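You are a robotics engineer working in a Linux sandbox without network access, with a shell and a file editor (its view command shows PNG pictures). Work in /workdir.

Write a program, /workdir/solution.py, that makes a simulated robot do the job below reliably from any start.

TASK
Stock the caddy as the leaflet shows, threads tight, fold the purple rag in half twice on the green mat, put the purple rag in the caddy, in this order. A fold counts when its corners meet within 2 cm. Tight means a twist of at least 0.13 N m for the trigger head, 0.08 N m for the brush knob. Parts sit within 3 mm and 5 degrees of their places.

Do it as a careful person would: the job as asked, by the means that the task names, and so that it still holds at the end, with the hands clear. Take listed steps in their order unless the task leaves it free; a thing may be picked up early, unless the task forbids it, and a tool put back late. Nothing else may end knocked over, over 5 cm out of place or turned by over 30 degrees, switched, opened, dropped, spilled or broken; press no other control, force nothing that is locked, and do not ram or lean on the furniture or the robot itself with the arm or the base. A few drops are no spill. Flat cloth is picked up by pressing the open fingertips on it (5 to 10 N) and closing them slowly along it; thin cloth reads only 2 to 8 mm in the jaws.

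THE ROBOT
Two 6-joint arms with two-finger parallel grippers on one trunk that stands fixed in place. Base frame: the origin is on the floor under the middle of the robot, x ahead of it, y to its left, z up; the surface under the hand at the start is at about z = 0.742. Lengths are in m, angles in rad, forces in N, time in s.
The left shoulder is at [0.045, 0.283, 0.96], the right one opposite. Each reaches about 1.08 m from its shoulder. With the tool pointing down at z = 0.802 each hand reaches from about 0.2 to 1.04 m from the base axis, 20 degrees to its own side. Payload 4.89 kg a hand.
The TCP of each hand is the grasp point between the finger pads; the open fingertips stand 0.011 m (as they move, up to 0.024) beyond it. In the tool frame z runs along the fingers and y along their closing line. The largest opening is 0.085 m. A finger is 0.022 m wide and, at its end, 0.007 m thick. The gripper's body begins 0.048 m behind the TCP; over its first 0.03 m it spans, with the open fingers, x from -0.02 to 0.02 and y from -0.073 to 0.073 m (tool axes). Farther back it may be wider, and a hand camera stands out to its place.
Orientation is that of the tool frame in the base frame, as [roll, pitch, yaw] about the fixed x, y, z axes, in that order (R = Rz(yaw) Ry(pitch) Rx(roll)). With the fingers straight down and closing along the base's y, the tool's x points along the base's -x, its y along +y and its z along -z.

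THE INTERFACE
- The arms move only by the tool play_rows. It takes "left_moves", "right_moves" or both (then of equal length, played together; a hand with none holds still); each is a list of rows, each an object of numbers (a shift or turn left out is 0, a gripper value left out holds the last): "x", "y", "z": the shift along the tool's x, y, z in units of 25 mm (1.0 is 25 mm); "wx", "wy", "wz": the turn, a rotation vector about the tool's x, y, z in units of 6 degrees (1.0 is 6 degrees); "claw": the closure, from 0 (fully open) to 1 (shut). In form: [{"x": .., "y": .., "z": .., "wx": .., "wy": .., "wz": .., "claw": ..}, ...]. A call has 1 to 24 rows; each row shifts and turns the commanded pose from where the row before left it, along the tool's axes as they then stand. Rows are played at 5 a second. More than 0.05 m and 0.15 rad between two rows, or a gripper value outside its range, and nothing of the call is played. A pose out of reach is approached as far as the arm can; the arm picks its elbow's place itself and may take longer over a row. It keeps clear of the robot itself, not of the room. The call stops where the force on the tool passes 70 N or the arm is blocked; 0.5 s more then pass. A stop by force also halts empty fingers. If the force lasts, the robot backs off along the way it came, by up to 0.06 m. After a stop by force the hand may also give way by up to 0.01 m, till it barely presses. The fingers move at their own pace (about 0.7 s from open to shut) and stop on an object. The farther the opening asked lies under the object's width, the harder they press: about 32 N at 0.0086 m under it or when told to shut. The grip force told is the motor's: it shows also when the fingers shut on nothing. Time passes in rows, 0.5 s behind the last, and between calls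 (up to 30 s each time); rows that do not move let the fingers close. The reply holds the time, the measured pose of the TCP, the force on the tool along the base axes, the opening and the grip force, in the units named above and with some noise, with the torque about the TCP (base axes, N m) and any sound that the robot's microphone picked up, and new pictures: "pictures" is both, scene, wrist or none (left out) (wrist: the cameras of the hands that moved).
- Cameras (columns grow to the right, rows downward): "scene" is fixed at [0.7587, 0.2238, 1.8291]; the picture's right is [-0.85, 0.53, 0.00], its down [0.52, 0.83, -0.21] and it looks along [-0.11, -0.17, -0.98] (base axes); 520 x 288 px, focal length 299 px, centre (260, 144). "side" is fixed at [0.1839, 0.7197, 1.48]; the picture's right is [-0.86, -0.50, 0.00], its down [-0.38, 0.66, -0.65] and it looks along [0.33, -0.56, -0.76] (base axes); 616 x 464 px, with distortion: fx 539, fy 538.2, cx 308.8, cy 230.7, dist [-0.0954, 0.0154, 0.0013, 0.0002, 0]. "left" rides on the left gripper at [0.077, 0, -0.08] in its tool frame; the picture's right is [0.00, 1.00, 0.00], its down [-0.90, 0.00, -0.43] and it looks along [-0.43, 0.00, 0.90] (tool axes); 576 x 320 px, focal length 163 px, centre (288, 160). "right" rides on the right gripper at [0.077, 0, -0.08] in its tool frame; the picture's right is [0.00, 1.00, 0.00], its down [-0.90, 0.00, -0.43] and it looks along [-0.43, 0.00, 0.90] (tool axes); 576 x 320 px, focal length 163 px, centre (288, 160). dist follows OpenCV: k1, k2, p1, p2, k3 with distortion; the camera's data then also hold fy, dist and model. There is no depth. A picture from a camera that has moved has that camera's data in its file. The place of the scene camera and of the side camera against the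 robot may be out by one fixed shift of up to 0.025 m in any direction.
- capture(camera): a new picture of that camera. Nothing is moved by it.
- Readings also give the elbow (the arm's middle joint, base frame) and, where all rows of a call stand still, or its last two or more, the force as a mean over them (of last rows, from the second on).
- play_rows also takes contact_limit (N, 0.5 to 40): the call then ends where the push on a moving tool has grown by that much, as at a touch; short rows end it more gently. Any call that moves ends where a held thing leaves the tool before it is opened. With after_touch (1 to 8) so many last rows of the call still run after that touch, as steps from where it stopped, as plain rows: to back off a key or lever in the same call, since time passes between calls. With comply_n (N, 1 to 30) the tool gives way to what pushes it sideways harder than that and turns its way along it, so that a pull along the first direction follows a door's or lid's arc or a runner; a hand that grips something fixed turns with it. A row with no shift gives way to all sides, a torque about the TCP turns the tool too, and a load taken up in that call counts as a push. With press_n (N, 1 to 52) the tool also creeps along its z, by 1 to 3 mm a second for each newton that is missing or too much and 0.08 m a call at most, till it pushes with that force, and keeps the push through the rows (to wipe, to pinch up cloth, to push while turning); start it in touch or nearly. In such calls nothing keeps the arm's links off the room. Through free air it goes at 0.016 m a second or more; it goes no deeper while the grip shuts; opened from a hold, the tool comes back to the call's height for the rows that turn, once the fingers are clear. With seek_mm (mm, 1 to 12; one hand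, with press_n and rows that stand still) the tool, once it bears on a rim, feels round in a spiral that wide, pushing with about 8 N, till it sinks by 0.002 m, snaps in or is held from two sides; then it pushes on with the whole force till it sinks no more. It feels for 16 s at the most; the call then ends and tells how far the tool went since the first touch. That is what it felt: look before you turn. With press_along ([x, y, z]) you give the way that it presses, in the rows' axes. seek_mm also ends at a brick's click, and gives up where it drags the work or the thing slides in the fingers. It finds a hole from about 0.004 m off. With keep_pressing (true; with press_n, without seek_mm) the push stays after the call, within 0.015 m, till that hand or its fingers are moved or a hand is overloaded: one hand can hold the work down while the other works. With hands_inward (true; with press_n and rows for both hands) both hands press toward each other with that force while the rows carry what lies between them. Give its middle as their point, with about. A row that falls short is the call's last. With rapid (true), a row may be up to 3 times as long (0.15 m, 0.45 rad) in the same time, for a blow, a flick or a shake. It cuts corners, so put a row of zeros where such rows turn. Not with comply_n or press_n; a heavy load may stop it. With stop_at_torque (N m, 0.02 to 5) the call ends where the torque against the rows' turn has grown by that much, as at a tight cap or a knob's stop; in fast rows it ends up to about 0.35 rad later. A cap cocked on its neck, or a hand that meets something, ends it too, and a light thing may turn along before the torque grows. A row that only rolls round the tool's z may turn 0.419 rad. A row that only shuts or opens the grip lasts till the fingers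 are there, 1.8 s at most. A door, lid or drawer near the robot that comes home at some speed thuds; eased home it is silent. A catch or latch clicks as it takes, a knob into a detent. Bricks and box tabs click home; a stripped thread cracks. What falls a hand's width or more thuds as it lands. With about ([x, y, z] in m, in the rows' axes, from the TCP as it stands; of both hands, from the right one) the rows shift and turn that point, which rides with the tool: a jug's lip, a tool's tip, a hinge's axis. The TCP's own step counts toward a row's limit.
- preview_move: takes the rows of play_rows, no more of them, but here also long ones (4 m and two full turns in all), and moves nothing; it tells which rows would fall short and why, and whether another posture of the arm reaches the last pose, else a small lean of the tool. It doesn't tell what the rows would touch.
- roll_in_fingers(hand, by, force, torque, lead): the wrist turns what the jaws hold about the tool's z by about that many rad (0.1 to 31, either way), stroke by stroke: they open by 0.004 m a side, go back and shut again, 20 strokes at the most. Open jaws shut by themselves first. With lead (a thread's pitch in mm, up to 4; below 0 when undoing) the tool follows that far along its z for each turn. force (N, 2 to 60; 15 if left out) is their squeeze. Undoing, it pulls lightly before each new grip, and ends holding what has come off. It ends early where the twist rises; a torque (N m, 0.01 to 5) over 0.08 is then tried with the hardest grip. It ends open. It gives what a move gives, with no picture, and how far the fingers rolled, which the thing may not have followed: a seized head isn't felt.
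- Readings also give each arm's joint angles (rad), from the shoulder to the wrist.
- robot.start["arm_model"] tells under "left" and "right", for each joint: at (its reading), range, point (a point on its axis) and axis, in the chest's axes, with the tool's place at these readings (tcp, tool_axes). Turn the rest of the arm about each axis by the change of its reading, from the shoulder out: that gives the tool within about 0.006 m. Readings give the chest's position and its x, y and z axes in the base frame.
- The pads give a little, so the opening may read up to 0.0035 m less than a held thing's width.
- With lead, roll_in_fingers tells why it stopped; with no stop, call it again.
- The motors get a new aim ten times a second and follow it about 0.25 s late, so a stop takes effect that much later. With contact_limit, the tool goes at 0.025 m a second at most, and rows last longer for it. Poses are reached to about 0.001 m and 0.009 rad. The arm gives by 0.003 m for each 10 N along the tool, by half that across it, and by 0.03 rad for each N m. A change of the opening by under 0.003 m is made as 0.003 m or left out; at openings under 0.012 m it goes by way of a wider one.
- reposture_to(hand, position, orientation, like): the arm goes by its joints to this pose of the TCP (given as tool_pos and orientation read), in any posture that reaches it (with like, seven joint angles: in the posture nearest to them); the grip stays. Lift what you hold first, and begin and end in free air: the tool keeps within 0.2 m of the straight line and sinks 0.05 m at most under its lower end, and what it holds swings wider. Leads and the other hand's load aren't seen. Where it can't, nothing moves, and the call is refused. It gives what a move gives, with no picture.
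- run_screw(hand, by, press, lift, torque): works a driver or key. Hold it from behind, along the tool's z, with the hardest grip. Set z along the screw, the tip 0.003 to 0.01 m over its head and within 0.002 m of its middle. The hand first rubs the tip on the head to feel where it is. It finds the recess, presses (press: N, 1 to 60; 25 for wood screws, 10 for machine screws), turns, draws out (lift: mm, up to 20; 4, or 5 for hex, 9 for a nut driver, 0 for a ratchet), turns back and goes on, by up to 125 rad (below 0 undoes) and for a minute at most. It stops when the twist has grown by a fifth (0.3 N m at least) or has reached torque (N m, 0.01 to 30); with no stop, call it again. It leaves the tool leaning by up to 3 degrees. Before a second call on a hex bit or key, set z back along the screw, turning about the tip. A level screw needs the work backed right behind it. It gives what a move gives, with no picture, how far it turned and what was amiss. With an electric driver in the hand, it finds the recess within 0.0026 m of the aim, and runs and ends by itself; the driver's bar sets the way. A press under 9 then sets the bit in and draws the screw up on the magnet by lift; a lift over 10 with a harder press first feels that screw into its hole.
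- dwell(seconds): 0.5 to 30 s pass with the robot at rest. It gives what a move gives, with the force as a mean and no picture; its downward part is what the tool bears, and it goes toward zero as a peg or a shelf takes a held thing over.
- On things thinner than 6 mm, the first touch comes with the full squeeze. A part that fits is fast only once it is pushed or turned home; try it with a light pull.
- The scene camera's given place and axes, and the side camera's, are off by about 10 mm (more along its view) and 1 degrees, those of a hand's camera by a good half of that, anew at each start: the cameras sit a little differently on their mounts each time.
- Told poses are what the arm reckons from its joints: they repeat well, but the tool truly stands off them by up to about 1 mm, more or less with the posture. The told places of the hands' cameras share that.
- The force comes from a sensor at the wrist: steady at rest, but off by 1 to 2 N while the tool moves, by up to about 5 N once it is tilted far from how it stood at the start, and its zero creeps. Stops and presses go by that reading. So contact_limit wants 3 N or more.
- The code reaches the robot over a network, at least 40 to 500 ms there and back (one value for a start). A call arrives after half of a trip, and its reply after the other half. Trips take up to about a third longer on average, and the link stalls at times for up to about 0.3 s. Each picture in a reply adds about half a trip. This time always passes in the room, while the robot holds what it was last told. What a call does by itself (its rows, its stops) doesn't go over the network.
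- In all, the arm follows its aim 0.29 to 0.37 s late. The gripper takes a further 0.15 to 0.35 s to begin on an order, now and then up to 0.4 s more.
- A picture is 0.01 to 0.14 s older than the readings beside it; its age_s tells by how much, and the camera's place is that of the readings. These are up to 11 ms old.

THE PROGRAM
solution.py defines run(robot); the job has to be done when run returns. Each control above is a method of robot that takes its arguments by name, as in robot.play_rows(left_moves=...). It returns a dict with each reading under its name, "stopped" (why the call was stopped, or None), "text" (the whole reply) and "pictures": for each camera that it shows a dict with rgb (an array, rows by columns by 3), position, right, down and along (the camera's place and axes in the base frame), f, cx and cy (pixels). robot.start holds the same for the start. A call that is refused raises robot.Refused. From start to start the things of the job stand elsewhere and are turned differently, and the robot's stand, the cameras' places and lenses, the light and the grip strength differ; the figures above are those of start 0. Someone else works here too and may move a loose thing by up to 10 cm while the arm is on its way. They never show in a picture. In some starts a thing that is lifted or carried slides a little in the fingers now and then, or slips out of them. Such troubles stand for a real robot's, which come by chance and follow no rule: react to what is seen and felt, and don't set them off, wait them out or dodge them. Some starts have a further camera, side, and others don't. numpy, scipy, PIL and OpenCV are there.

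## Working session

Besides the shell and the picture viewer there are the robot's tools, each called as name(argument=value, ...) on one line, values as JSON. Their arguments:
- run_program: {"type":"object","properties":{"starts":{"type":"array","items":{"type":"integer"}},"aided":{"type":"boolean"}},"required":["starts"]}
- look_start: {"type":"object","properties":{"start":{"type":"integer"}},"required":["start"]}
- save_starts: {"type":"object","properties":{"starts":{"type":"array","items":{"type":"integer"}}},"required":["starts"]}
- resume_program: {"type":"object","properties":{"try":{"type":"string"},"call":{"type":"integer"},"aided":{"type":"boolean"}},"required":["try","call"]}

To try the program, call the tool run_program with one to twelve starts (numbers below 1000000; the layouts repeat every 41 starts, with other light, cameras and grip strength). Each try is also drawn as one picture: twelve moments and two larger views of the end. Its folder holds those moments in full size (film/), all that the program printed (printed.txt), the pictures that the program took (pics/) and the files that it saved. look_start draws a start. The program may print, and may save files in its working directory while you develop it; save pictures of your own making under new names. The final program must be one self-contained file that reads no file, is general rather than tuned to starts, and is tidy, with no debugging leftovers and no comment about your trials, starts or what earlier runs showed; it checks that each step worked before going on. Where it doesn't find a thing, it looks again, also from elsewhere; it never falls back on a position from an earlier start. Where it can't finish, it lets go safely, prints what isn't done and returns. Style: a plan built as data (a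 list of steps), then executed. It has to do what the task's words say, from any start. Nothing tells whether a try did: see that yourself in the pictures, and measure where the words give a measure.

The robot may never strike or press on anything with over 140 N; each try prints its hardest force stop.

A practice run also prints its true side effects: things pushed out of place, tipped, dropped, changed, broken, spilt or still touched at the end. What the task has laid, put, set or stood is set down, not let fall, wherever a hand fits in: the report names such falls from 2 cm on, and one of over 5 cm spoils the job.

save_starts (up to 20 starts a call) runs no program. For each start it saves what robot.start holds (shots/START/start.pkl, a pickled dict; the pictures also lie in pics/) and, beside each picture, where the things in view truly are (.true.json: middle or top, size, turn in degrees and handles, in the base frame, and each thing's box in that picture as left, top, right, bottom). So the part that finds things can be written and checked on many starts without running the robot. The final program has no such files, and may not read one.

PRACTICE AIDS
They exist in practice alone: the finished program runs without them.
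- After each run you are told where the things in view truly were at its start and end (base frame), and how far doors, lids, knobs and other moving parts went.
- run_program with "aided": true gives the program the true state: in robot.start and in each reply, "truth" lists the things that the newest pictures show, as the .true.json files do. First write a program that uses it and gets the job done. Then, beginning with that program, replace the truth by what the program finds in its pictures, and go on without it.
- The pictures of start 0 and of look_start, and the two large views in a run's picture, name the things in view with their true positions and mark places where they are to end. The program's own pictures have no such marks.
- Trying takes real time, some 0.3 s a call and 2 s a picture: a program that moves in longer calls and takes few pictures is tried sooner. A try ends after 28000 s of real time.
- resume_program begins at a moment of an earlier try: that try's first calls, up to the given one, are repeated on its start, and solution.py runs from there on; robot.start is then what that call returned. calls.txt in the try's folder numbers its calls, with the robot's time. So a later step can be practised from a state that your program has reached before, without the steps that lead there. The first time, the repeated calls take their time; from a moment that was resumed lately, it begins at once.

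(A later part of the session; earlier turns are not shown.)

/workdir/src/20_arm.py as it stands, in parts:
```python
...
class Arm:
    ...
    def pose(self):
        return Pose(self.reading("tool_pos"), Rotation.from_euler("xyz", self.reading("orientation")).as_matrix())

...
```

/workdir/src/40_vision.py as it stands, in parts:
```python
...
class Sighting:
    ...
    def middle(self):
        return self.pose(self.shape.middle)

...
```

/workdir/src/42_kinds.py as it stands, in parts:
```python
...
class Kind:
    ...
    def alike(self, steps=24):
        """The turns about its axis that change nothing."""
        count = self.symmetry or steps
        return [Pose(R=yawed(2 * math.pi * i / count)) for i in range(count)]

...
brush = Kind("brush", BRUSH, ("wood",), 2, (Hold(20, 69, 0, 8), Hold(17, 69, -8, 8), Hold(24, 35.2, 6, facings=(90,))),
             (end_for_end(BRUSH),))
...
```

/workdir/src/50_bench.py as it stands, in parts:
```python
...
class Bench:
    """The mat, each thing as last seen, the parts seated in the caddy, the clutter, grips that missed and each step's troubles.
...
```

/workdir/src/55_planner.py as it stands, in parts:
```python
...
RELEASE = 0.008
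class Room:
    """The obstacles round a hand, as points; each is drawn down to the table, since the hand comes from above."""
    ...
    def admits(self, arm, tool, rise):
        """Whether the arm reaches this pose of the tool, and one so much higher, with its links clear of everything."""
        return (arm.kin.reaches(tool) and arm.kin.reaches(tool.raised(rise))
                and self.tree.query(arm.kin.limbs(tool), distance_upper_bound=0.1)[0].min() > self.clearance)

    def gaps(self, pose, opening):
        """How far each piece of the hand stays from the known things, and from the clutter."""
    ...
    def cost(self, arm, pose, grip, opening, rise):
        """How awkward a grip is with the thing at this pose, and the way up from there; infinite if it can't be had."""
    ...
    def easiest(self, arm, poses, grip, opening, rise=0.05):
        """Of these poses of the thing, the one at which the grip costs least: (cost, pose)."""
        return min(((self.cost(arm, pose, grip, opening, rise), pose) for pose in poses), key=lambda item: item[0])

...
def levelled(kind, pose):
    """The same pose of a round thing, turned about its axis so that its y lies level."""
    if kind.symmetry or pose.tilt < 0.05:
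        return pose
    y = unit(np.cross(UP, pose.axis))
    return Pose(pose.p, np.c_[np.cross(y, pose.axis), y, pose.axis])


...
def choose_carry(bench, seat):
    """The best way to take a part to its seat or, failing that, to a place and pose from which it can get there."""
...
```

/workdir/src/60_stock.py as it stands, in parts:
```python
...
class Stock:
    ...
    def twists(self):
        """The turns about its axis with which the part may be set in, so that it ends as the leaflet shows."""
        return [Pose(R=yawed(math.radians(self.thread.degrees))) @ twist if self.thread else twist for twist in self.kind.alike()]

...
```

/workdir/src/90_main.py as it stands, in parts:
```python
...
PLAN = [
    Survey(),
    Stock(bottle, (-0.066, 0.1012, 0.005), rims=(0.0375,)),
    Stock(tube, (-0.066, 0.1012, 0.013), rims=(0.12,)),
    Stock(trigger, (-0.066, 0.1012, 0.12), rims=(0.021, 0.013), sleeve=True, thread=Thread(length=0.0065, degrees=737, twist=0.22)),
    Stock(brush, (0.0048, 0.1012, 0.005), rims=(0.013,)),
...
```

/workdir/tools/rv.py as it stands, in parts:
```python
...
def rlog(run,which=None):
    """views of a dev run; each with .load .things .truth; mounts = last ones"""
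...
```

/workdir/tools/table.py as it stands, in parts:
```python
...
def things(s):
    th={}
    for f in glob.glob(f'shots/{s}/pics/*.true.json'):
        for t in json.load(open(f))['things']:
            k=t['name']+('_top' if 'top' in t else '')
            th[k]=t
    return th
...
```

View /workdir/view/a.png

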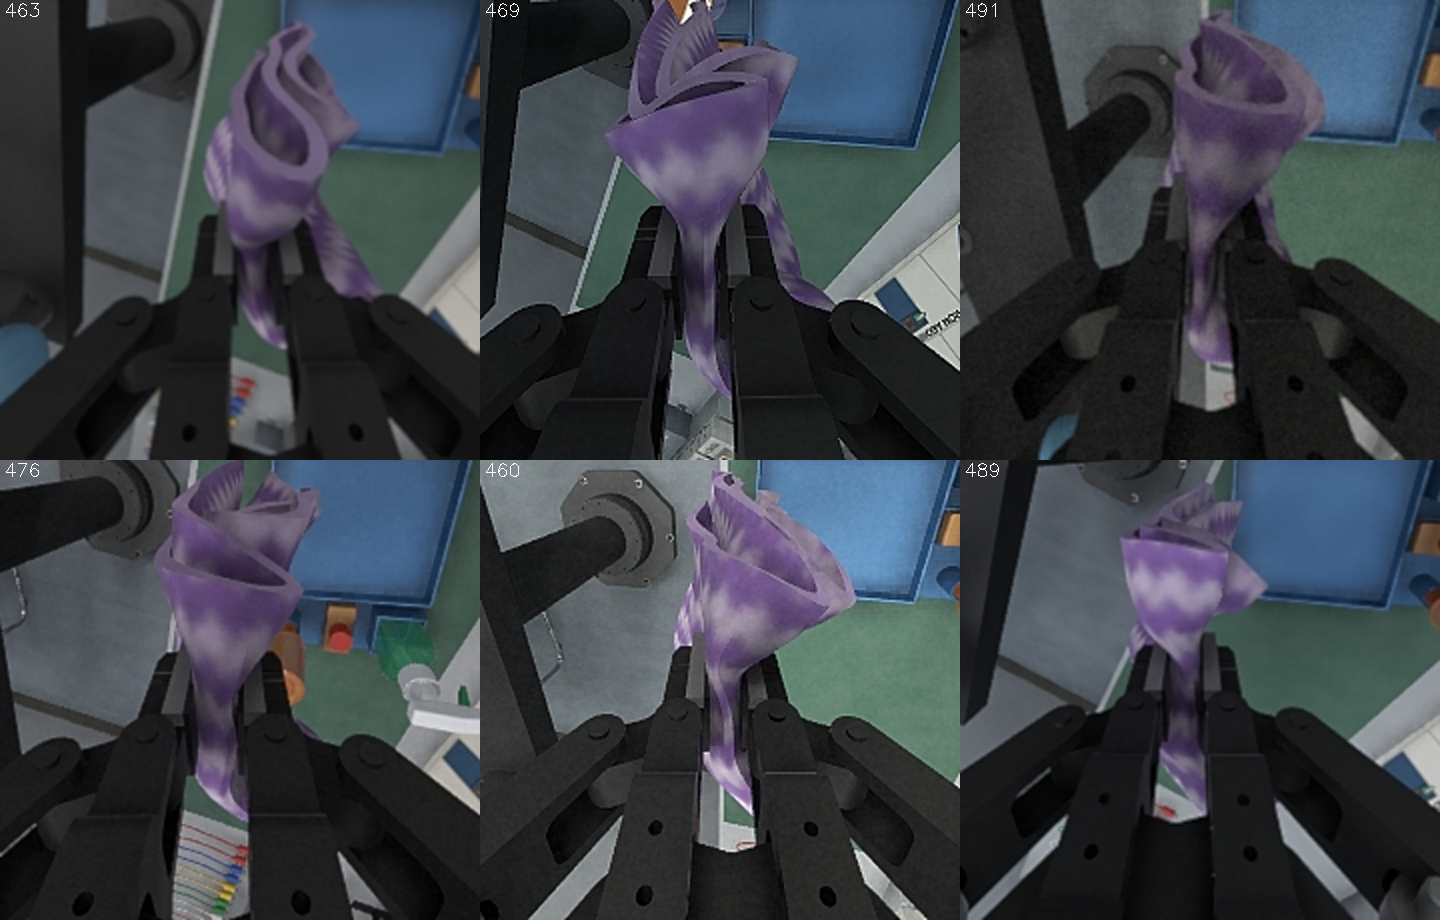

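```bash
cd /workdir && export OMP_NUM_THREADS=1 OPENBLAS_NUM_THREADS=1 && cat tools/t22.py; cat src/42_kinds.py; sed -n 1,75p src/45_find.py
```

```text
exec(open('tools/rv.py').read().split("if __name__")[0])
def one(a):
    run,i=a.split(':'); d=pickle.load(open(f'runs/{run}/log.pkl','rb')); i=int(i)%len(d['items']); b,V=rlog(run,[i]); bench=Bench(b); v=V[i]; bench.mat=v.mat; bench.things=v.things; bench.clutter=b.clutter; out=[a]
    for step in PLAN[1:9]:
        t0=time.time(); line=step.kind.name.split()[-1]
        if step.kind in bench.things and not step.is_lodged(bench):
          for i in range(4):
            try: c=choose_carry(bench,step)
            except Trouble as e: line+=' FAIL'; break
            T0,T1=c.start@c.grip.pose,c.end@c.grip.pose
            line+=' %s%.1f r%d %d>%d'%(c.arm.side[0].upper(),c.cost,c.grip.rank,round(180-math.degrees(T0.tilt)),round(180-math.degrees(T1.tilt)))
            if c.home and step.thread: r=Room(bench,step.kind); line+=' arc%.1f'%sum(r.clear_arc(c.arm,c.end,c.grip,w) for w in (1,-1))
            bench.things[step.kind]=Sighting(step.kind.shape,c.end)
            if c.home: break
          out.append(line+' (%.0fs)'%(time.time()-t0))
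        bench.seated[step.kind]=step.place; bench.note(caddy,bench.things[caddy])
    return ' | '.join(out)
from multiprocessing import Pool
for l in Pool(2).map(one,sys.argv[1:],1): print(l)
# ---------------------------------------------------------------- kinds of things

def likeness_table():
    """How far a pixel of one colour (column) speaks for a surface of another (row)."""
    table = np.eye(len(COLOURS))
    for surface, pixel, worth in (("grey", "grey", 0.5), ("green", "mat", 0.3), ("amber", "wood", 0.4), ("wood", "amber", 0.5),
                                  ("orange", "amber", 0.4), ("grey", "amber", 0.4), ("grey", "beige", 0.2)):
        table[COLOURS.index(surface), COLOURS.index(pixel)] = worth
    return table


LIKENESS = likeness_table()


def end_for_end(shape):
    return Pose(UP * shape.height, turn([math.pi, 0, 0]))


def half_turn(shape):
    return Pose(2 * shape.middle * [1, 1, 0], yawed(math.pi))


@dataclass
class Hold:
    """Where the pads may close on a thing, in mm: the height on its axis and its width there.

    The fingertips pass the axis by beyond, and leave a gap on each side on the way in.
    Facings are turns about the axis, in degrees; at 0 the jaws close along the thing's y.
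    """
    height: float
    width: float
    beyond: float
    gap: float = 10
    facings: tuple = (0,)


@dataclass(eq=False)
class Grip:
    """A pose of the tool in a thing's frame, with the thing's width there and the opening for the way in."""
    pose: Pose
    width: float
    opening: float
    rank: int


@dataclass(eq=False)
class Kind:
    """A thing of the job: its shape, the colours that give it away, and how it may be held.

    Symmetry counts the turns about its axis that leave it alike (0: round). Twins are poses that are
    easily taken for its own. A flat thing always lies as it should. Holds are listed best first.
    Its ends may look alike even though one of them is closed. The jaws are told to close by squeeze under its width.
    A plain thing, which many others resemble, counts as found only from a least merit on.
    """
    name: str
    shape: Shape
    telling: tuple
    symmetry: int = 0
    holds: tuple = ()
    twins: tuple = ()
    flat: bool = False
    ends_alike: bool = False
    closed_end: bool = False
    squeeze: float = FULL_OPENING
    least_merit: float = 0.0

    def __post_init__(self):
        shape, random = self.shape, np.random.default_rng(0)
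        bare = shape.depth(shape.skin + 0.5 * MM * shape.skin_normals) > 0
        each = 60 // len(shape.solids)
        self.probes = np.concatenate([random.permutation(np.flatnonzero(bare & (shape.skin_owner == i)))[:each]
                                      for i in range(len(shape.solids))])
        looks = np.array([colour_table(*solid.colours) for solid in shape.solids])[shape.skin_owner[self.probes]]
        self.looks = np.clip(looks @ LIKENESS, 0, 1)

    def grips(self):
        """All the grips that its holds allow, with the fingers slanting to its axis by steps of 15 degrees."""
        grips = []
        for rank, hold in enumerate(self.holds):
            width, opening = hold.width * MM, min(FULL_OPENING, (hold.width + 2 * hold.gap) * MM)
            for facing, slant in itertools.product(np.radians(hold.facings), np.radians(np.arange(-150, 151, 15))):
                R = yawed(facing) @ turn([0, slant, 0]) @ fingers_down()
                pose = Pose(UP * hold.height * MM + R[:, 2] * (hold.beyond * MM - finger_reach(width)), R)
                points = np.vstack([pose.local(self.shape.surface) + UP * back for back in (0, 0.015, 0.03)])
                if gripper_shape(opening).depth(points).min() > MM:
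                    grips.append(Grip(pose, width, opening, rank))
        return grips

    def alike(self, steps=24):
        """The turns about its axis that change nothing."""
        count = self.symmetry or steps
        return [Pose(R=yawed(2 * math.pi * i / count)) for i in range(count)]

    def gap(self, a, b):
        """About how far its parts lie apart between two poses."""
        ends = np.array([[0, 0, 0], [0, 0, self.shape.height]])
        spin = abs(wrap((a.inverse() @ b).yaw, 2 * math.pi / self.symmetry)) if self.symmetry else 0
        return max(np.linalg.norm(a(ends) - b(ends), axis=1).max(), spin * self.shape.radius / 2)


green_mat = Kind("green mat", MAT, ("mat",), 2, flat=True)
caddy = Kind("caddy", CADDY, ("blue",), 1, twins=(half_turn(CADDY),), flat=True)
rack = Kind("rack", RACK, ("wood",), 1, twins=(half_turn(RACK),), flat=True)
bottle = Kind("bottle", BOTTLE, ("green",), 4, (Hold(78, 48.4, 12), Hold(40, 48.4, 12)))
tube = Kind("dip tube", TUBE, ("white",), 0, (Hold(124.5, 24.8, 3),), (end_for_end(TUBE),))
trigger = Kind("trigger head", TRIGGER, ("green", "white"), 1,
               (Hold(55, 18, 8, facings=(0, 180)), Hold(16, 33.8, 6, 4, range(0, 360, 10)), Hold(16, 33.8, 2.5, 4, range(0, 360, 10))))
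brush = Kind("brush", BRUSH, ("wood",), 2, (Hold(20, 69, 0, 8), Hold(17, 69, -8, 8), Hold(24, 35.2, 6, facings=(90,))),
             (end_for_end(BRUSH),))
knob = Kind("brush knob", KNOB, ("red",), 0, (Hold(17, 27.7, 7, 8), Hold(12.6, 27.7, 5, 8)), ends_alike=True, closed_end=True, least_merit=0.6)
handle = Kind("roller handle", HANDLE, ("orange",), 0, (Hold(136, 23.6, 11), Hold(108, 23.6, 11), Hold(20, 20.8, 10)), (end_for_end(HANDLE),))
roll = Kind("lint roll", ROLL, ("white", "amber", "wood"), 0, (Hold(62, 39.1, 12), Hold(38, 39.1, 10)), ends_alike=True, squeeze=0.005)
cover = Kind("roll cover", COVER, ("amber",), 0, (Hold(62, 46.1, 12), Hold(38, 46.1, 10)), ends_alike=True, closed_end=True, squeeze=0.0045)
PARTS = (bottle, handle, cover, brush, knob, tube, trigger, roll)

# ---------------------------------------------------------------- finding things

BENCH = np.array([[-0.26, -0.56], [0.40, 0.62]])
SURE, LIKELY = 0.55, 0.42


def locate_flat(views, kind, yaws):
    """A first guess of a large flat thing's pose: the place and turn that cover most of its colour."""
    cell, shape = 0.005, kind.shape
    grid = plan_grid(np.arange(-0.2, 1.6, cell), np.arange(-0.9, 0.9, cell), TABLE + shape.vertices[:, 2].mean() / 2)
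    worth = np.where(colour_table(*kind.telling), 1.0, -0.6 * colour_table("mat", "grey", "white", "beige"))
    evidence = sum(worth[view.labels_at(grid)] for view in views).astype(np.float32)
    steps = np.arange(-int(shape.radius / cell), int(shape.radius / cell) + 1) * cell
    middle = np.r_[shape.middle[:2], shape.vertices[:, 2].min() + MM]
    found = []
    for yaw in np.radians(yaws):
        footprint = shape.depth(plan_grid(steps, steps, 0.0) @ yawed(yaw) + middle) < 0
        covered = cv2.filter2D(evidence, -1, footprint.astype(np.float32))
        best = np.unravel_index(covered.argmax(), covered.shape)
        found.append((covered[best], Pose(grid[best] - yawed(yaw) @ middle, yawed(yaw)).at_height(TABLE)))
    return max(found, key=lambda item: item[0])[1]


def within_bench(mat, points):
    local = mat.local(points)
    return ((local[..., :2] > BENCH[0]) & (local[..., :2] < BENCH[1])).all(-1)


def seeds(views, kind, colour, mat, allowed, count=5):
    """Points where patches of this colour meet, seen from several places: the best few over the mat, and as many beside it."""
    number, found = COLOURS.index(colour), []
    heights = TABLE + np.arange(0.002, 0.2, 0.003)
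    for view in views:
        mask = (view.labels == number).astype(np.uint8)
        _, patches, stats, _ = cv2.connectedComponentsWithStats(mask, connectivity=4)
        spread = stats[1:, cv2.CC_STAT_AREA] ** 0.5 * (view.pose.p[2] - TABLE) / view.focal
        likely = 1 + np.flatnonzero((spread > kind.shape.radius / 12) & (spread < kind.shape.radius * 5))
        if not len(likely):
            continue
        middles = ndimage.maximum_position(cv2.distanceTransform(mask, cv2.DIST_L2, 3), patches, likely)
        lines = view.on_plane(np.array(middles)[:, None, ::-1], heights)
        labels = np.array([other.labels_at(lines) for other in views])
        weights = np.array([np.linalg.norm(lines - other.pose.p, axis=-1).clip(0.3) / 0.3 for other in views]) ** -4
        hits, seen = labels == number, labels != UNSEEN
        votes = np.where(allowed(lines) & (hits.sum(0) > 1), (hits * weights).sum(0) / ((seen * weights).sum(0) + 0.3), 0)
        votes = ndimage.gaussian_filter1d(votes, 1.5, axis=1) - 0.5 * (heights - TABLE)
        found += [(row.max(), line[row.argmax()]) for row, line in zip(votes, lines) if row.max() > 0.2]
    over, beside = [], []
    for _, point in sorted(found, key=lambda item: -item[0]):
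        if all(norm(point - other) > 0.6 * kind.shape.radius for other in over + beside):
            (over if MAT.depth(mat.local(point) * [1, 1, 0]) < 0.002 else beside).append(point)
    return over[:count] + beside[:count]


class Clues:
    """The views nearest to a point, and their pixels of a thing's telling colours round it."""

    def __init__(self, views, kind, point, reach):
        showing = [view for view in views if view.labels_at(point) != UNSEEN]
        self.kind, self.views, self.marks = kind, sorted(showing or views, key=lambda view: norm(view.pose.p - point))[:5], []
        for view in self.views:
            scale, marks = view.pose.local(point)[2] / view.focal, []
            for colour in kind.telling:
                pixels = np.argwhere(view.mask(colour))[:, ::-1]
                pixels = pixels[np.linalg.norm(pixels - view.project(point), axis=1) * scale < reach]
                picks = np.linspace(0, len(pixels) - 1, min(16, len(pixels) // 3)).astype(int)
                marks.append((pixels[picks], kind.looks[:, COLOURS.index(colour)] == 1, scale))
            self.marks.append(marks)

    def merit(self, turns, places):
        """For many poses at once: how well the shape's colours fill its outline, end there, and account for the marks."""
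        kind, shape = self.kind, self.kind.shape
        points = shape.skin[kind.probes] @ turns.transpose(0, 2, 1) + places[:, None]
        normals = shape.skin_normals[kind.probes] @ turns.transpose(0, 2, 1)
        probe = np.arange(len(kind.probes))
```

```bash
cd /workdir && export OMP_NUM_THREADS=1 OPENBLAS_NUM_THREADS=1 && python tools/rv.py 2 raw 036_start482:44,45 036_start464:36,37 036_start454:59,60 >/dev/null; python tools/rv.py 2 lab 036_start482:44,45 >/dev/null; cp view/a.png view/b.png; python tools/rv.py 2 raw 036_start482:44,45 036_start464:36,37 036_start454:59,60; grep -A32 "===== put in the bottle" runs/036_start454/dev.txt | grep -vE "check caddy" | head -50 | cut -c1-170;  grep -A40 "===== put in the bottle" runs/036_start489/dev.txt | grep -vE "check caddy" | head -30 | cut -c1-170
```

```text
  24 #16 v9 ===== put in the bottle
  69 #23 v12   found bottle n3 merit 0.61 [ 0.507 -0.336  0.806] tilt 0 
  69 #23 v12 carry right cost 1.70 rank 0 slant 0>0 home True [ 0.507 -0.336  0.742] [0.511 0.316 0.747]
  79 #26 v13   check bottle n1 merit 0.53 score 0.53/204 gap 1.2 [-0.7  0.   0.3] 
  85 #28 v13 take [-0.5 -0.1  0.1] 0.0476 0.0484
  92 #31 v14 in hand 
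  92 #31 v14   found caddy n1 merit 0.51 [0.572 0.213 0.766] tilt 0 
 100 #34 v14   peck left 11.7 at [0.6 0.5]
 102 #35 v14      press left 11.6 [0.5 3.1 5.5] rim [-51.   5.] 0.0467
 105 #37 v14   peck left 11.5 at [0.4 0.4]
 107 #38 v14      press left 11.4 [-0.2  0.2  6.9] rim [-26.   3.] 0.0467
 124 #39 v14      seek left 11.3 at [1.1 1.5] [-6.7 -4.8  9. ] None ['the right tool went since the first touch: [0.0006, 0.0016, -0.0001]']
 126 #41 v14   peck left 11.0 at [ 1.5 -1.3]
 128 #42 v14      press left 10.8 [-2.9 -2.9  5.1] rim [ 5. 10.] 0.0467
 131 #44 v14   peck left 11.1 at [ 2.2 -2.5]
 133 #45 v14      press left 11.0 [-2.9 -0.4  5.9] rim [-19.   0.] 0.0467
 135 #47 v14   peck left 11.1 at [ 3.  -3.3]
 138 #48 v14      press left 11.1 [-0.6 -0.8  5.8] rim [-27.   6.] 0.0467
 155 #49 v14      seek left 11.3 at [ 2.  -2.7] [0.6 2.7 7. ] None ['the right tool went since the first touch: [-0.001, -0.0018, 0.0]']
 157 #51 v14   peck left 11.2 at [ 1.4 -2.2]
 159 #52 v14      press left 11.0 [-0.5 -0.7  5.6] rim [12. -1.] 0.0471
 161 #54 v14   peck left 10.9 at [ 1.2 -1.7]
 164 #55 v14      press left 10.8 [0.  1.3 5.1] rim [ 0. 26.] 0.0471
 166 #57 v14   peck left 11.0 at [ 1.1 -2.7]
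 168 #58 v14      press left 10.9 [-0.5 -1.3  5.4] rim [31.  7.] 0.0471
 185 #59 v14      seek left 10.8 at [0.9 1.3] [0.9 2.  4.5] None ['the right tool went since the first touch: [-0.0044, -0.0007, -0.0001]']
 187 #61 v14   peck left 10.8 at [ 0.3 -2.8]
 190 #62 v14      press left 10.8 [-2.9  1.4  6.5] rim [ 24. -28.] 0.0467
--
 239 #80 v14 ===== put in the bottle
 247 #83 v14 set down at 10.2
 292 #108 v27   found bottle n3 merit 0.61 [ 0.508 -0.332  0.806] tilt 0 
 292 #108 v27 carry right cost 1.88 rank 0 slant 15>14 home True [ 0.508 -0.332  0.742] [0.515 0.312 0.747]
 302 #111 v28   check bottle n1 merit 0.53 score 0.50/214 gap 1.2 [-0.5  0.4  0.4] 
 308 #113 v28 take [-0.4 -0.5 -0.3] 0.0467 0.0484
 316 #116 v29 in hand 
 316 #116 v29   found caddy n1 merit 0.53 [0.575 0.208 0.766] tilt 0 
 325 #119 v29   peck left 0.9 at [0.1 1. ]
 340 #127 v32   found caddy n3 merit 0.56 [0.574 0.207 0.766] tilt 0 
 340 #127 v32   check bottle n3 merit 0.62 score 0.55/459 gap 2.1 [ 0.5 -1.   1.1] 
 340 #127 v32 ===== put in the dip tube
 353 #133 v35   found dip tube n3 merit 0.53 [0.501 0.4   0.814] tilt 0 
 402 #157 v48   found dip tube n3 merit 0.63 [0.501 0.399 0.814] tilt 0 
 402 #157 v48 carry left cost 2.20 rank 0 slant 0>0 home True [0.501 0.399 0.75 ] [0.516 0.311 0.755]
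 414 #160 v49   check dip tube n1 merit 0.61 score 0.80/80 gap 0.6 [ 0.1  0.1 -0.4] 
 418 #162 v49 take [-0.2 -0.2  0.6] 0.0228 0.024800000000000003
 422 #164 v50 in hand 
 422 #164 v50   found caddy n1 merit 0.53 [0.574 0.206 0.766] tilt 0 
 434 #168 v50   peck left -0.6 at [ 0.4 -0.2]
 448 #176 v53   found caddy n3 merit 0.64 [0.574 0.206 0.766] tilt 0 
  25 #16 v9 ===== put in the bottle
  71 #23 v12   found bottle n3 merit 0.66 [ 0.715 -0.428  0.806] tilt 0 
  71 #23 v12 carry right cost 1.88 rank 0 slant 15>15 home True [ 0.715 -0.428  0.742] [0.65  0.239 0.747]
  78 #26 v13   check bottle n1 merit 0.56 score 0.59/212 gap 1.6 [-0.4  1.   1.1] 
  84 #28 v13 take [-0.1 -0.4 -0.2] 0.0467 0.0484
  92 #31 v14 in hand 
  92 #31 v14   found caddy n1 merit 0.49 [0.587 0.136 0.766] tilt 0 
  98 #34 v14   peck left 41.9 at [-0.9  1. ]
 100 #35 v14      press left 41.4 [-3.5 -1.1  5.5] rim [ 32. -19.] 0.0464
 102 #37 v14   peck left 41.4 at [-1.4  1. ]
 105 #38 v14      press left 32.7 [0.2 0.1 0. ] rim [-83.  29.] 0.0464
 107 #39 v14   peck left 13.2 at [-1.3  1.8]
 109 #40 v14      press left 12.9 [-0.2  0.1  4.8] rim [-58.   3.] 0.0464
 111 #42 v14   peck left 11.9 at [-1.1  0.9]
 114 #43 v14      press left 11.3 [-0.2  0.2  4.4] rim [-81. -10.] 0.0464
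 116 #45 v14   peck left 10.0 at [-0.3  1.4]
 118 #46 v14      press left 8.9 [-0.6 -0.2  5.5] rim [-73. -13.] 0.0464
 135 #47 v14      seek left 8.1 at [1.4 2.1] [4.1 3.8 7.4] None ['the right tool went since the first touch: [-0.0008, 0.0005, -0.0009]']
 138 #49 v14   peck left 7.7 at [-0.1  1.3]
 140 #50 v14      press left 7.5 [ 1.3 -0.4  4.4] rim [21.  1.] 0.0464
 142 #52 v14   peck left 7.8 at [-1.8  1.2]
 144 #53 v14      press left 7.7 [3.1 1.4 5.1] rim [-46.  -8.] 0.0464
 147 #55 v14   peck left 7.9 at [-2.4  1.8]
 149 #56 v14      press left 8.0 [-0.1 -0.1  5. ] rim [  4. -12.] 0.0464
 156 #57 v14 STOPPED stopped in row 3 (right hand): it sank and bears again, or is held from two sides; the commanded pose is now the measured one
 156 #57 v14      seek left 8.2 at [-2.  1.] [-0.4  1.2  1.3] stopped in row 3 (right hand): it sank and bears again, or is held from two sides; the commanded pose is now
 159 #59 v14   peck left 7.9 at [-2.5  2.9]
 161 #60 v14      press left 7.8 [-0.9 -1.1  5.8] rim [18. 11.] 0.0464
 164 #62 v14   peck left 7.9 at [-2.6  2.1]
 166 #63 v14      press left 7.8 [-0.9 -0.7  5.3] rim [23. -3.] 0.0464
```

View /workdir/view/a.png

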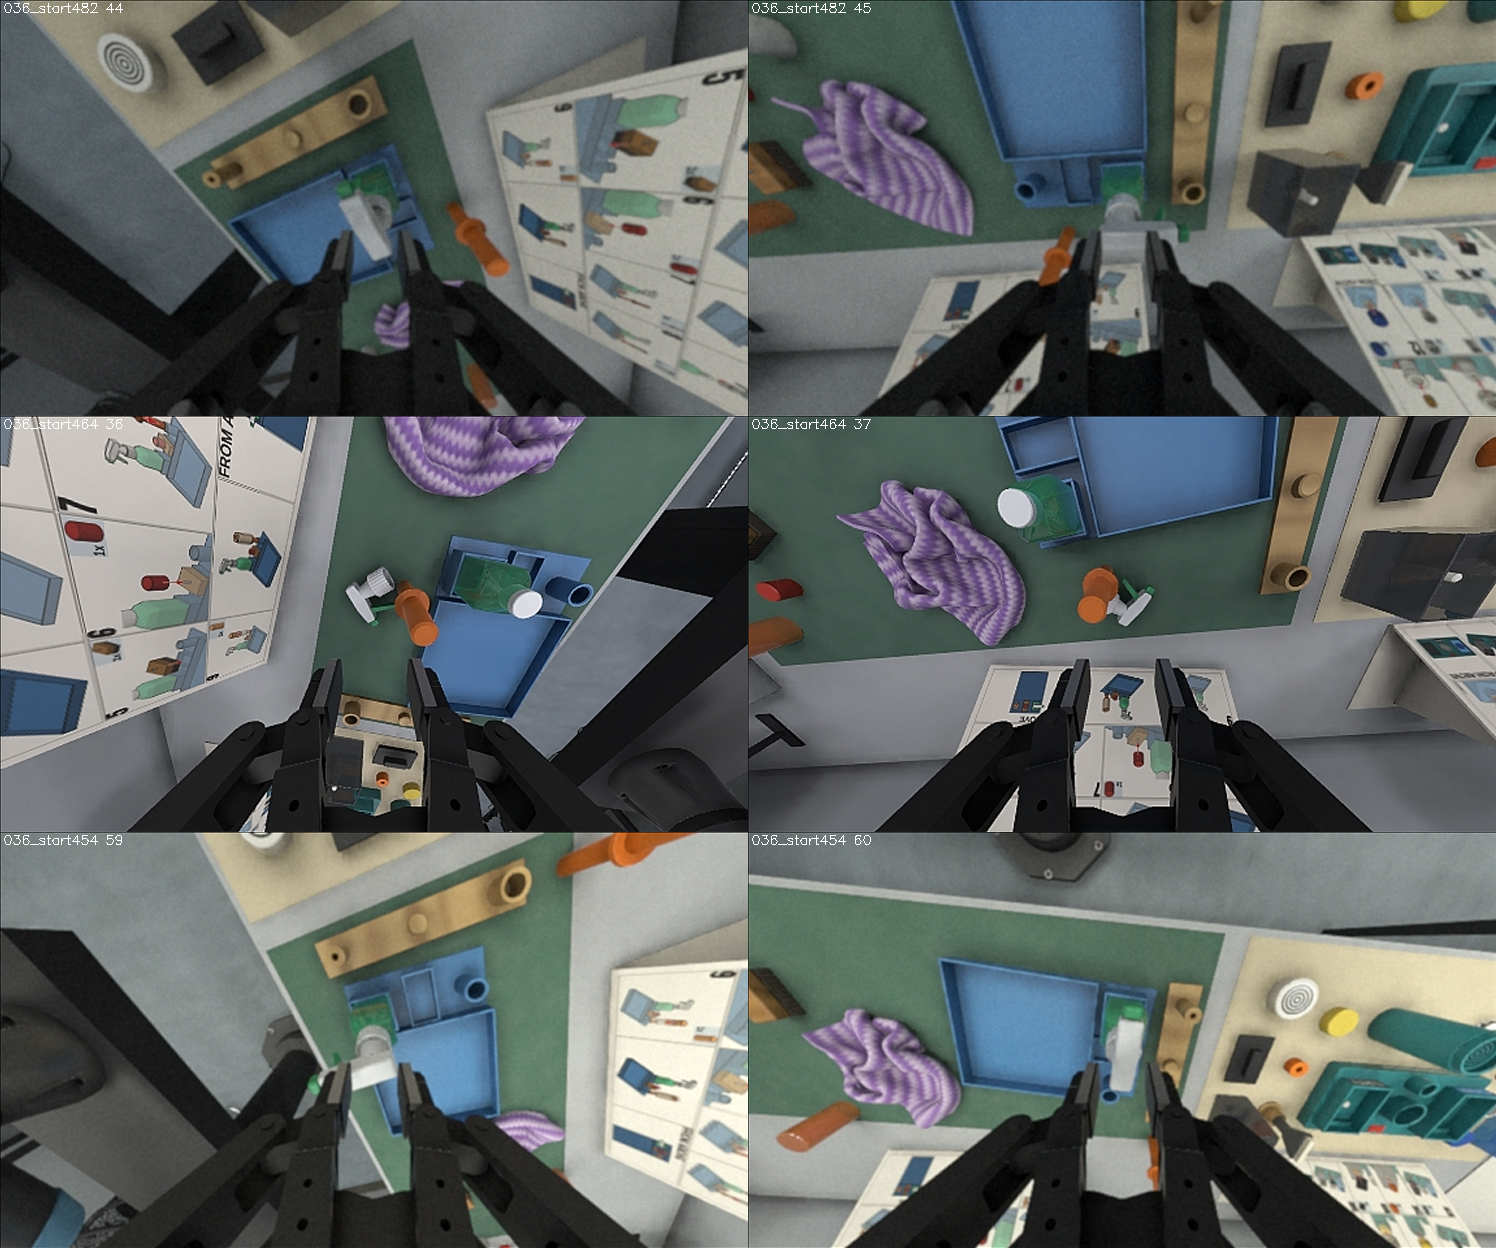

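```bash
cd /workdir && export OMP_NUM_THREADS=1 OPENBLAS_NUM_THREADS=1 && cat > tools/t64.py <<'E'
exec(open('tools/rv.py').read().split("if __name__")[0])
def load(run,i):
    b,V=rlog(run,[i]); bench=Bench(b); v=V[i]; bench.mat=v.mat; bench.things=v.things; bench.clutter=b.clutter; return b,bench
b,bench=load('036_start454',65); step=PLAN[4]; room=Room(bench,brush); home=bench.things[caddy].pose@step.place
print({k.name:(s.middle.round(3),round(math.degrees(s.pose.yaw)),round(math.degrees(s.pose.tilt))) for k,s in bench.things.items()})
for arm in b.arms:
  for g in brush.grips:
    pc=room.easiest(arm,[levelled(brush,bench.things[brush].pose)@t for t in brush.alike()],g,g.opening)[0]
    out=[]
    for t in step.twists():
        tool=home@t@g.pose; k,c=room.gaps(tool,g.width+RELEASE)
        out.append('%.1f adm%d k%.1f c%.1f'%(room.cost(arm,home@t,g,g.width+RELEASE,step.entry+.02),room.admits(arm,tool,.033),k.min()*1000,c.min()*1000))
    if 180-math.degrees(g.pose.tilt)<50: print(arm.side,g.rank,round(180-math.degrees(g.pose.tilt)),'pick %.1f'%pc,out)
b,bench=load('036_start464',38)
for gone in (None,handle):
    if gone: del bench.things[gone]
    try: c=choose_carry(bench,PLAN[3]); print(gone and gone.name,c.cost,c.home)
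    except Trouble as t: print(gone,t)
E
python tools/t64.py
```

```text
{'caddy': (array([0.574, 0.206, 0.766]), -4, 0), 'rack': (array([0.609, 0.399, 0.773]), 0, 0), 'roller handle': (array([0.79 , 0.399, 0.818]), 162, 0), 'roll cover': (array([ 0.771, -0.208,  0.781]), -48, 1), 'brush': (array([ 0.541, -0.206,  0.765]), 104, 0), 'brush knob': (array([ 0.43 , -0.391,  0.755]), 117, 2), 'lint roll': (array([ 0.572, -0.466,  0.78 ]), 81, 5), 'bottle': (array([0.516, 0.312, 0.811]), 86, 0), 'dip tube': (array([0.516, 0.312, 0.819]), 86, 0), 'trigger head': (array([0.497, 0.313, 0.895]), -3, 0)}
left 0 45 pick 2.3 ['inf adm0 k-38.2 c23.0', 'inf adm0 k-3.9 c25.0']
left 0 30 pick 1.4 ['inf adm0 k-38.2 c25.0', 'inf adm0 k-1.2 c25.0']
left 0 15 pick 0.9 ['inf adm1 k-26.1 c25.0', 'inf adm0 k-1.2 c25.0']
left 0 0 pick 0.8 ['inf adm1 k-15.1 c25.0', 'inf adm0 k-7.1 c25.0']
left 0 15 pick 0.9 ['inf adm1 k-14.2 c25.0', 'inf adm0 k-26.1 c25.0']
left 0 30 pick 1.5 ['inf adm1 k-1.2 c25.0', 'inf adm0 k-38.2 c25.0']
left 0 45 pick 2.4 ['inf adm1 k-3.9 c25.0', 'inf adm0 k-38.2 c23.0']
left 1 45 pick 2.2 ['inf adm0 k-38.2 c20.9', 'inf adm0 k-3.0 c25.0']
left 1 30 pick 1.4 ['inf adm0 k-38.6 c25.0', 'inf adm0 k-1.3 c25.0']
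left 1 15 pick 0.9 ['inf adm1 k-26.8 c25.0', 'inf adm0 k1.3 c25.0']
left 1 0 pick 0.8 ['inf adm1 k-15.1 c25.0', 'inf adm0 k-7.1 c25.0']
left 1 15 pick 0.9 ['inf adm1 k-14.8 c25.0', 'inf adm0 k-26.8 c25.0']
left 1 30 pick 1.5 ['inf adm1 k-1.3 c25.0', 'inf adm0 k-38.6 c25.0']
left 1 45 pick 2.4 ['inf adm1 k-3.0 c25.0', 'inf adm0 k-38.2 c20.9']
left 2 45 pick 1.8 ['inf adm0 k0.5 c25.0', 'inf adm1 k-0.0 c21.2']
left 2 30 pick 1.3 ['inf adm1 k-7.5 c25.0', 'inf adm1 k-7.1 c25.0']
left 2 15 pick 0.9 ['inf adm1 k-12.9 c25.0', 'inf adm1 k-12.8 c25.0']
left 2 0 pick 0.8 ['inf adm1 k-14.9 c25.0', 'inf adm1 k-14.9 c25.0']
left 2 15 pick 0.9 ['inf adm1 k-12.8 c25.0', 'inf adm1 k-12.9 c25.0']
left 2 30 pick 1.3 ['inf adm1 k-7.1 c25.0', 'inf adm1 k-7.5 c25.0']
left 2 45 pick 1.8 ['inf adm1 k-0.0 c21.2', 'inf adm0 k0.5 c25.0']
right 0 45 pick 1.8 ['inf adm0 k-38.2 c23.0', 'inf adm0 k-3.9 c25.0']
right 0 30 pick 1.3 ['inf adm0 k-38.2 c25.0', 'inf adm0 k-1.2 c25.0']
right 0 15 pick 1.0 ['inf adm1 k-26.1 c25.0', 'inf adm0 k-1.2 c25.0']
right 0 0 pick 0.9 ['inf adm1 k-15.1 c25.0', 'inf adm1 k-7.1 c25.0']
right 0 15 pick 1.0 ['inf adm0 k-14.2 c25.0', 'inf adm1 k-26.1 c25.0']
right 0 30 pick 1.3 ['inf adm0 k-1.2 c25.0', 'inf adm0 k-38.2 c25.0']
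right 0 45 pick 1.8 ['inf adm0 k-3.9 c25.0', 'inf adm0 k-38.2 c23.0']
right 1 45 pick 1.8 ['inf adm0 k-38.2 c20.9', 'inf adm0 k-3.0 c25.0']
right 1 30 pick 1.3 ['inf adm0 k-38.6 c25.0', 'inf adm0 k-1.3 c25.0']
right 1 15 pick 1.0 ['inf adm1 k-26.8 c25.0', 'inf adm0 k1.3 c25.0']
right 1 0 pick 0.9 ['inf adm1 k-15.1 c25.0', 'inf adm1 k-7.1 c25.0']
right 1 15 pick 1.0 ['inf adm0 k-14.8 c25.0', 'inf adm1 k-26.8 c25.0']
right 1 30 pick 1.3 ['inf adm0 k-1.3 c25.0', 'inf adm0 k-38.6 c25.0']
right 1 45 pick 1.8 ['inf adm0 k-3.0 c25.0', 'inf adm0 k-38.2 c20.9']
right 2 45 pick 1.7 ['inf adm1 k0.5 c25.0', 'inf adm0 k-0.0 c21.2']
right 2 30 pick 1.2 ['inf adm1 k-7.5 c25.0', 'inf adm0 k-7.1 c25.0']
right 2 15 pick 0.9 ['inf adm1 k-12.9 c25.0', 'inf adm0 k-12.8 c25.0']
right 2 0 pick 0.8 ['inf adm1 k-14.9 c25.0', 'inf adm1 k-14.9 c25.0']
right 2 15 pick 0.9 ['inf adm0 k-12.8 c25.0', 'inf adm1 k-12.9 c25.0']
right 2 30 pick 1.2 ['inf adm0 k-7.1 c25.0', 'inf adm1 k-7.5 c25.0']
right 2 45 pick 1.9 ['inf adm0 k-0.0 c21.2', 'inf adm1 k0.5 c25.0']
None no hand can get at the trigger head
roller handle 4.524506875195863 False
```

```bash
cd /workdir && sed -n 75,260p src/45_find.py; cat src/35_models.py
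```

```text
        probe = np.arange(len(kind.probes))
        inner = outer = met = inner_count = outer_count = mark_count = 0
        for view, marks in zip(self.views, self.marks):
            uv = view.project(points - 1.5 * MM * normals)
            within, beyond = view.labels_under(uv), view.labels_at(points + 4 * MM * normals)
            facing = (unit(view.pose.p - points) * normals).sum(-1)
            shown, grazing = (facing > -0.1) & (within != UNSEEN), (1 - abs(facing)) ** 2 * (beyond != UNSEEN)
            inner, inner_count = inner + (shown * kind.looks[probe, within]).sum(1), inner_count + shown.sum(1)
            outer, outer_count = outer + (grazing * kind.looks[probe, beyond]).sum(1), outer_count + grazing.sum(1)
            for pixels, alike, scale in marks:
                near = uv[:, alike]
                gaps = ((near ** 2).sum(-1)[..., None] - 2 * near @ pixels.T).min(1) + (pixels ** 2).sum(1)
                met, mark_count = met + (1 / (1 + gaps * (4 * scale / shape.radius) ** 2)).sum(1), mark_count + len(pixels)
        rise = (turns[:, 2] @ shape.vertices.T).min(1) + places[:, 2] - TABLE
        afloat = np.clip((rise - 0.009) * 3, 0, 0.1) + np.maximum(-rise - 0.002, 0) * 30
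        filled = inner / (inner_count + len(probe) / 4) - 0.4 * outer / (outer_count + 1)
        return 0.6 * filled + 0.4 * met / (mark_count + 4) - afloat


def guesses(views, kind, colour, seed, random):
    """The likeliest poses of a thing that has this colour at this point, each with its merit."""
    shape, draws = kind.shape, 6000
    clues = Clues(views, kind, seed, 1.6 * shape.radius)
    ups = unit(random.normal(size=(draws, 3)))
    ups[::2] = unit(np.vstack([np.eye(3), -np.eye(3), [UP] * 3])[random.integers(9, size=draws // 2)] + 0.01 * ups[::2])
    ahead = unit(np.cross(ups, random.normal(size=(draws, 3))))
    turns = np.stack([ahead, np.cross(ups, ahead), ups], 1)
    anchors = shape.skin[random.choice(kind.probes[kind.looks[:, COLOURS.index(colour)] == 1], draws)]
    places = seed - np.einsum("nij,nj->ni", turns, 0.9 * anchors + 0.1 * shape.middle)
    rise = (turns[:, 2] @ shape.vertices.T).min(1) + places[:, 2] - TABLE
    keep = np.argsort(abs(rise - 0.004) + 0.02 * random.random(draws))[:1500]
    turns, places = turns[keep], places[keep] - UP * np.minimum(rise[keep], 0)[:, None]
    merit = clues.merit(turns, places)
    best = np.argsort(-merit)
    for number, scale in ((24, 0.3), (16, 0.2), (12, 0.15), (8, 0.1), (8, 0.07), (6, 0.05), (6, 0.03)):
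        turns, places, tries = turns[best[:number]], places[best[:number]], 32
        steps = random.normal(size=(2, number, tries, 3)) * scale * random.random((2, number, tries, 1))
        steps[:, :, 0] = 0
        middles = np.repeat(places + turns @ shape.middle, tries, 0)
        turns = Rotation.from_rotvec(1.5 * steps[0].reshape(-1, 3)).as_matrix() @ np.repeat(turns, tries, 0)
        places = middles + 0.8 * shape.radius * steps[1].reshape(-1, 3) - turns @ shape.middle
        merit = clues.merit(turns, places)
        best = merit.reshape(number, tries).argmax(1) + tries * np.arange(number)
        best = best[np.argsort(-merit[best])]
    return [(merit[i], Pose(places[i], turns[i])) for i in best]


def refine(views, kind, pose, others=(), reaches=(3, 2, 1.5, 1.5), play=ANY_WAY):
    """Fit a thing from this guess, and judge the fit by its edges and its colours."""
    sighting = Sighting(kind.shape, pose, ON_MAT if kind.flat else play)
    fit(views, [sighting], reaches, others=others)
    clues = Clues(views, kind, sighting.middle, 1.2 * kind.shape.radius)
    colours = clues.merit(sighting.pose.R[None], sighting.pose.p[None])[0]
    sighting.views = views
    sighting.merit = (sighting.score + colours) / 2 * min(1.0, sighting.seen / 20)
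    return sighting


def floor_under(point, others):
    """The height of the mat under a point, or of a low board or floor that lies there."""
    tops = [other.pose(solid.vertices)[:, 2].max() for other in others for solid in other.shape.solids
            if solid.depth(other.pose.local(point * [1, 1, 0] + UP * (TABLE + MM))) < 0]
    return max([top for top in tops if top < TABLE + 0.01], default=TABLE)


def best_fit(views, kind, poses, others=()):
    """The best fit from these guesses, from poses near the best and like it, and from the thing standing there."""
    def merit(sighting):
        return sighting.merit

    random = np.random.default_rng(0)
    best = max((refine(views, kind, pose, others) for pose in poses), key=merit)
    for twin, reaches in itertools.product(kind.twins, ((5, 3, 2, 1.5, 1.5), (3, 2, 1.5, 1.5))):
        best = max(best, refine(views, kind, best.pose @ twin, others, reaches), key=merit)
    if kind.flat:
        return best
    for _ in range(8):
        spin, shift = random.normal(size=(2, 3)) * [[0.12], [0.002]]
        best = max(best, refine(views, kind, best.pose.turned(turn(spin), best.middle).shifted(shift), others), key=merit)
    if kind.ends_alike and best.pose.axis[2] < 0:
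        best.pose = best.pose @ end_for_end(kind.shape)
    upright = best.pose.turned(swing(best.pose.axis, UP), best.middle).at_height(floor_under(best.middle, others))
    standing = refine(views, kind, upright, others, (4, 3, 2, 1.5), STANDING)
    return standing if standing.merit > best.merit - (0.15 if kind.gap(standing.pose, best.pose) < 0.0055 else 0.025) else best


def search(views, kind, mat, others=(), hints=()):
    """Look for a thing anywhere on the bench, in any pose; gives the best fit."""
    def allowed(points):
        free = within_bench(mat, points)
        for other in others:
            near = free & (np.linalg.norm(points - other.middle, axis=-1) < other.shape.radius)
            free[near] = other.shape.depth(other.pose.local(points[near])) > 0.003
        return free

    random = np.random.default_rng(len(views))
    ranked = [item for colour in kind.telling for seed in seeds(views, kind, colour, mat, allowed)
              for item in guesses(views, kind, colour, seed, random)]
    groups = [[pose] for pose in hints]
    for _, pose in sorted(ranked, key=lambda item: -item[0]):
        middle = pose(kind.shape.middle)
        group = next((group for group in groups if norm(group[0](kind.shape.middle) - middle) < kind.shape.radius), None)
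        if group is None:
            groups += [[pose]] if allowed(middle[None])[0] else []
        elif len(group) < 5 and all(kind.gap(pose, other) > 0.005 for other in group):
            group.append(pose)
    best = Sighting(kind.shape, Pose())
    for number, group in enumerate(groups[:10]):
        if number < 3 or best.merit < SURE:
            best = max(best, best_fit(views, kind, group, others), key=lambda sighting: sighting.merit)
    return best


def raised_points(views, mat):
    """Points on whatever stands on the table: for each place, the height at which the pictures agree best."""
    cell, heights = 0.004, np.r_[0:0.06:0.004, 0.06:0.3:0.006]
    ground = mat(plan_grid(*[np.arange(low - 0.05, high + 0.08, cell) for low, high in BENCH.T], 0.0))
    logs = [np.log(view.image + 0.15) for view in views]

    def mean(image):
        return cv2.GaussianBlur(image, (0, 0), 1.5)

    agreement = []
    for height in heights:
        total, own, count = 0, 0, 0
        for view, image in zip(views, logs):
            uv = view.project(ground + UP * height)
            seen = cv2.erode(view.sees(uv).astype(np.float32), np.ones((5, 5)))
            detail = sample(image, uv)
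            detail -= mean(detail)
            detail *= (seen / np.sqrt(mean((detail ** 2).sum(-1)) + 0.02 ** 2))[..., None]
            total, own, count = total + detail, own + (detail ** 2).sum(-1), count + seen
        agreement.append(mean(((total ** 2).sum(-1) - own) / np.maximum(count * (count - 1), 8)))
    agreement = np.array(agreement)
    best, height = agreement.max(0), heights[agreement.argmax(0)]
    sure = (best > 0.4) & (best > agreement[:2].max(0) + 0.15) & (height > 0.01)
    sure &= abs(height - ndimage.median_filter(np.where(sure, height, 0), 5)) < 0.012
    return (ground + UP * height[..., None])[sure]


def leaflet_heights(points, plan):
    """The height over each place of the plan of the board that leans back beyond the mat (all in the mat's frame)."""
    points = points[(points[:, 0] > MAT.vertices[:, 0].max()) & (abs(points[:, 1]) < MAT.vertices[:, 1].max())]
    if len(points) < 60:
        return 0.0
    terms, random = np.c_[np.ones(len(points)), points[:, 1:]], np.random.default_rng(0)
    planes = [np.linalg.lstsq(terms[picks], points[picks, 0], rcond=None)[0] for picks in random.integers(len(points), size=(200, 3))]
    on_it = max((abs(terms @ plane - points[:, 0]) < 0.005 for plane in planes if plane[2] > 0.2), key=np.sum, default=[])
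    if np.sum(on_it) < 50:
        return 0.0
    foot, skew, lean = np.linalg.lstsq(terms[on_it], points[on_it, 0], rcond=None)[0]
    x, y = plan[..., 0], plan[..., 1]
    beside = (y < points[on_it, 1].min() - 0.04) | (y > points[on_it, 1].max() + 0.04)
    return np.where(beside, 0.0, np.clip((x - foot - skew * y) / lean, 0, 0.27))


def mostly(views, points, test):
    """Where most of the views that see these points pass a test, given as a picture for each view."""
    pixels = [view.project(points) for view in views]
    seen = np.array([view.sees(uv) for view, uv in zip(views, pixels)])
    passed = np.array([sample(test(view).astype(np.float32), uv) > 0.5 for view, uv in zip(views, pixels)])
    return (seen & passed).sum(0) > 0.6 * seen.sum(0)


def clutter(views, mat, things):
    """Points on all that stands on the table besides the known things."""
    cell, points = 0.008, raised_points(views, mat)
    for thing in things:
        points = points[thing.shape.depth(thing.pose.local(points)) > 0.015]
    points = mat.local(points[(points[:, 2] < TABLE + 0.08) | (MAT.depth(mat.local(points) * [1, 1, 0]) > MM)])
    points = points[points[:, 0] > MAT.vertices[:, 0].min() - 0.02]
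    plan = plan_grid(*[np.arange(low - 0.06, high + 0.1, cell) for low, high in BENCH.T], 0.0)
    heights = np.zeros(plan.shape[:2])
    np.maximum.at(heights, tuple(np.rint((points - plan[0, 0])[:, :2] / cell).astype(int).T), points[:, 2])
    # Plain dark boxes show their height only here and there.
    dim = mostly(views, mat(plan), lambda view: view.light < TABLE_LIGHT / 2) & (MAT.depth(plan) > 0.01)
    patches, count = ndimage.label(ndimage.binary_opening(dim, np.ones((3, 3))))
    tops = np.r_[0, ndimage.maximum(ndimage.maximum_filter(heights, 3), patches, np.arange(count) + 1)]
    small = np.bincount(patches.ravel()) * cell ** 2 < 0.012
    rag = 0.01 * mostly(views, mat(plan), lambda view: view.mask("purple"))
    heights = np.maximum(np.maximum(heights, (tops * small)[patches]), np.maximum(rag, leaflet_heights(points, plan)))
    lowest = ndimage.minimum_filter(heights, 3)
    return mat(np.vstack([(plan + UP * (heights - down)[..., None])[heights - down > np.maximum(lowest - cell, 0)]
                          for down in np.arange(0, 0.3, cell)]))


# ---------------------------------------------------------------- the things of the job (sizes in mm)

MAT = Shape(block(400, 900, -2, 0, colours=("mat",), spacing=12))
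BLUE = {"colours": ("blue",), "spacing": 4}
CADDY = Shape(
    block(194.3, 200.3, 0, 5, (0, -42), **BLUE), block(200.5, 85, 0, 5, (0, 103), **BLUE),
    *(block(3.6, 207.5, 0, 28, (x, -42), **BLUE) for x in (-98.95, 98.95)),
    *(block(201.5, 3.6, 0, 28, (0, y), **BLUE) for y in (-143.95, 59.95)),
    block(57.7, 57.7, 5, 42.5, (-66, 101.2), wall=3.6, **BLUE), block(44, 78, 5, 18, (4.8, 101.2), wall=3.4, **BLUE),
    rod(30.2, 5, 48, (70, 101.2), bore=22.1, **BLUE))


GREEN, ORANGE, WOOD = ({"colours": (name,)} for name in ("green", "orange", "wood"))
GREY = {"colours": ("white", "grey")}
BOTTLE = Shape(
    Solid(rounded_square(48.4, 9, 0), rounded_square(48.4, 9, 91), ring(14, 114, 16), creases=False, **GREEN),
    rod(25.6, 114, 128, bore=18.8, **GREEN))
TUBE = Shape(rod(6.4, 0, 120, **GREY), rod(24.8, 120, 128, **GREY))
BRUSH = Shape(block(34.5, 68.5, 0, 17, colours=("dark", "wood")), block(35.2, 69, 17, 33.2, creases=False, **WOOD),
              rod(5, 33.2, 46, **GREY))
KNOB = Shape(rod(27.7, 0, 25.2, colours=("red",)))
HANDLE = Shape(rod(20.8, 0, 76, **ORANGE), rod(40.3, 76, 80, **ORANGE), rod(23.6, 80, 150.5, **ORANGE))
ROLL = Shape(rod(39.1, 0.3, 75.9, **GREY), rod(26.8, -0.3, 76.5, colours=("amber", "wood")))
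COVER = Shape(rod(46.1, 0, 76.3, colours=("amber", "orange")))
RACK = Shape(block(280, 48, 0, 8, spacing=6, **WOOD), rod(21, 8, 63, (-100, 0), **WOOD), rod(21, 8, 16, **WOOD),
             rod(32, 8, 40, (110, 0), bore=22, **WOOD))
TUBE_HOLDER = Pose([-0.1, 0, 0.008])
TRIGGER = Shape(
    rod(33.8, 0, 25, **GREY), rod(20.1, 25, 47.5, **GREY),
    slab([(15.3, 47), (-12, 46), (-45.3, 51), (-45.3, 62.8), (-20, 65.5), (15.3, 63)], 16.8, creases=False, **GREY),
    slab([(-45.3, 51), (-55, 51), (-55, 61.3), (-45.3, 61.3)], 11.2, creases=False, **GREEN),
    slab([(-34.5, 47), (-26, 47), (-37.8, 13.3), (-41.4, 14.3)], 10.2, creases=False, **GREEN))
```

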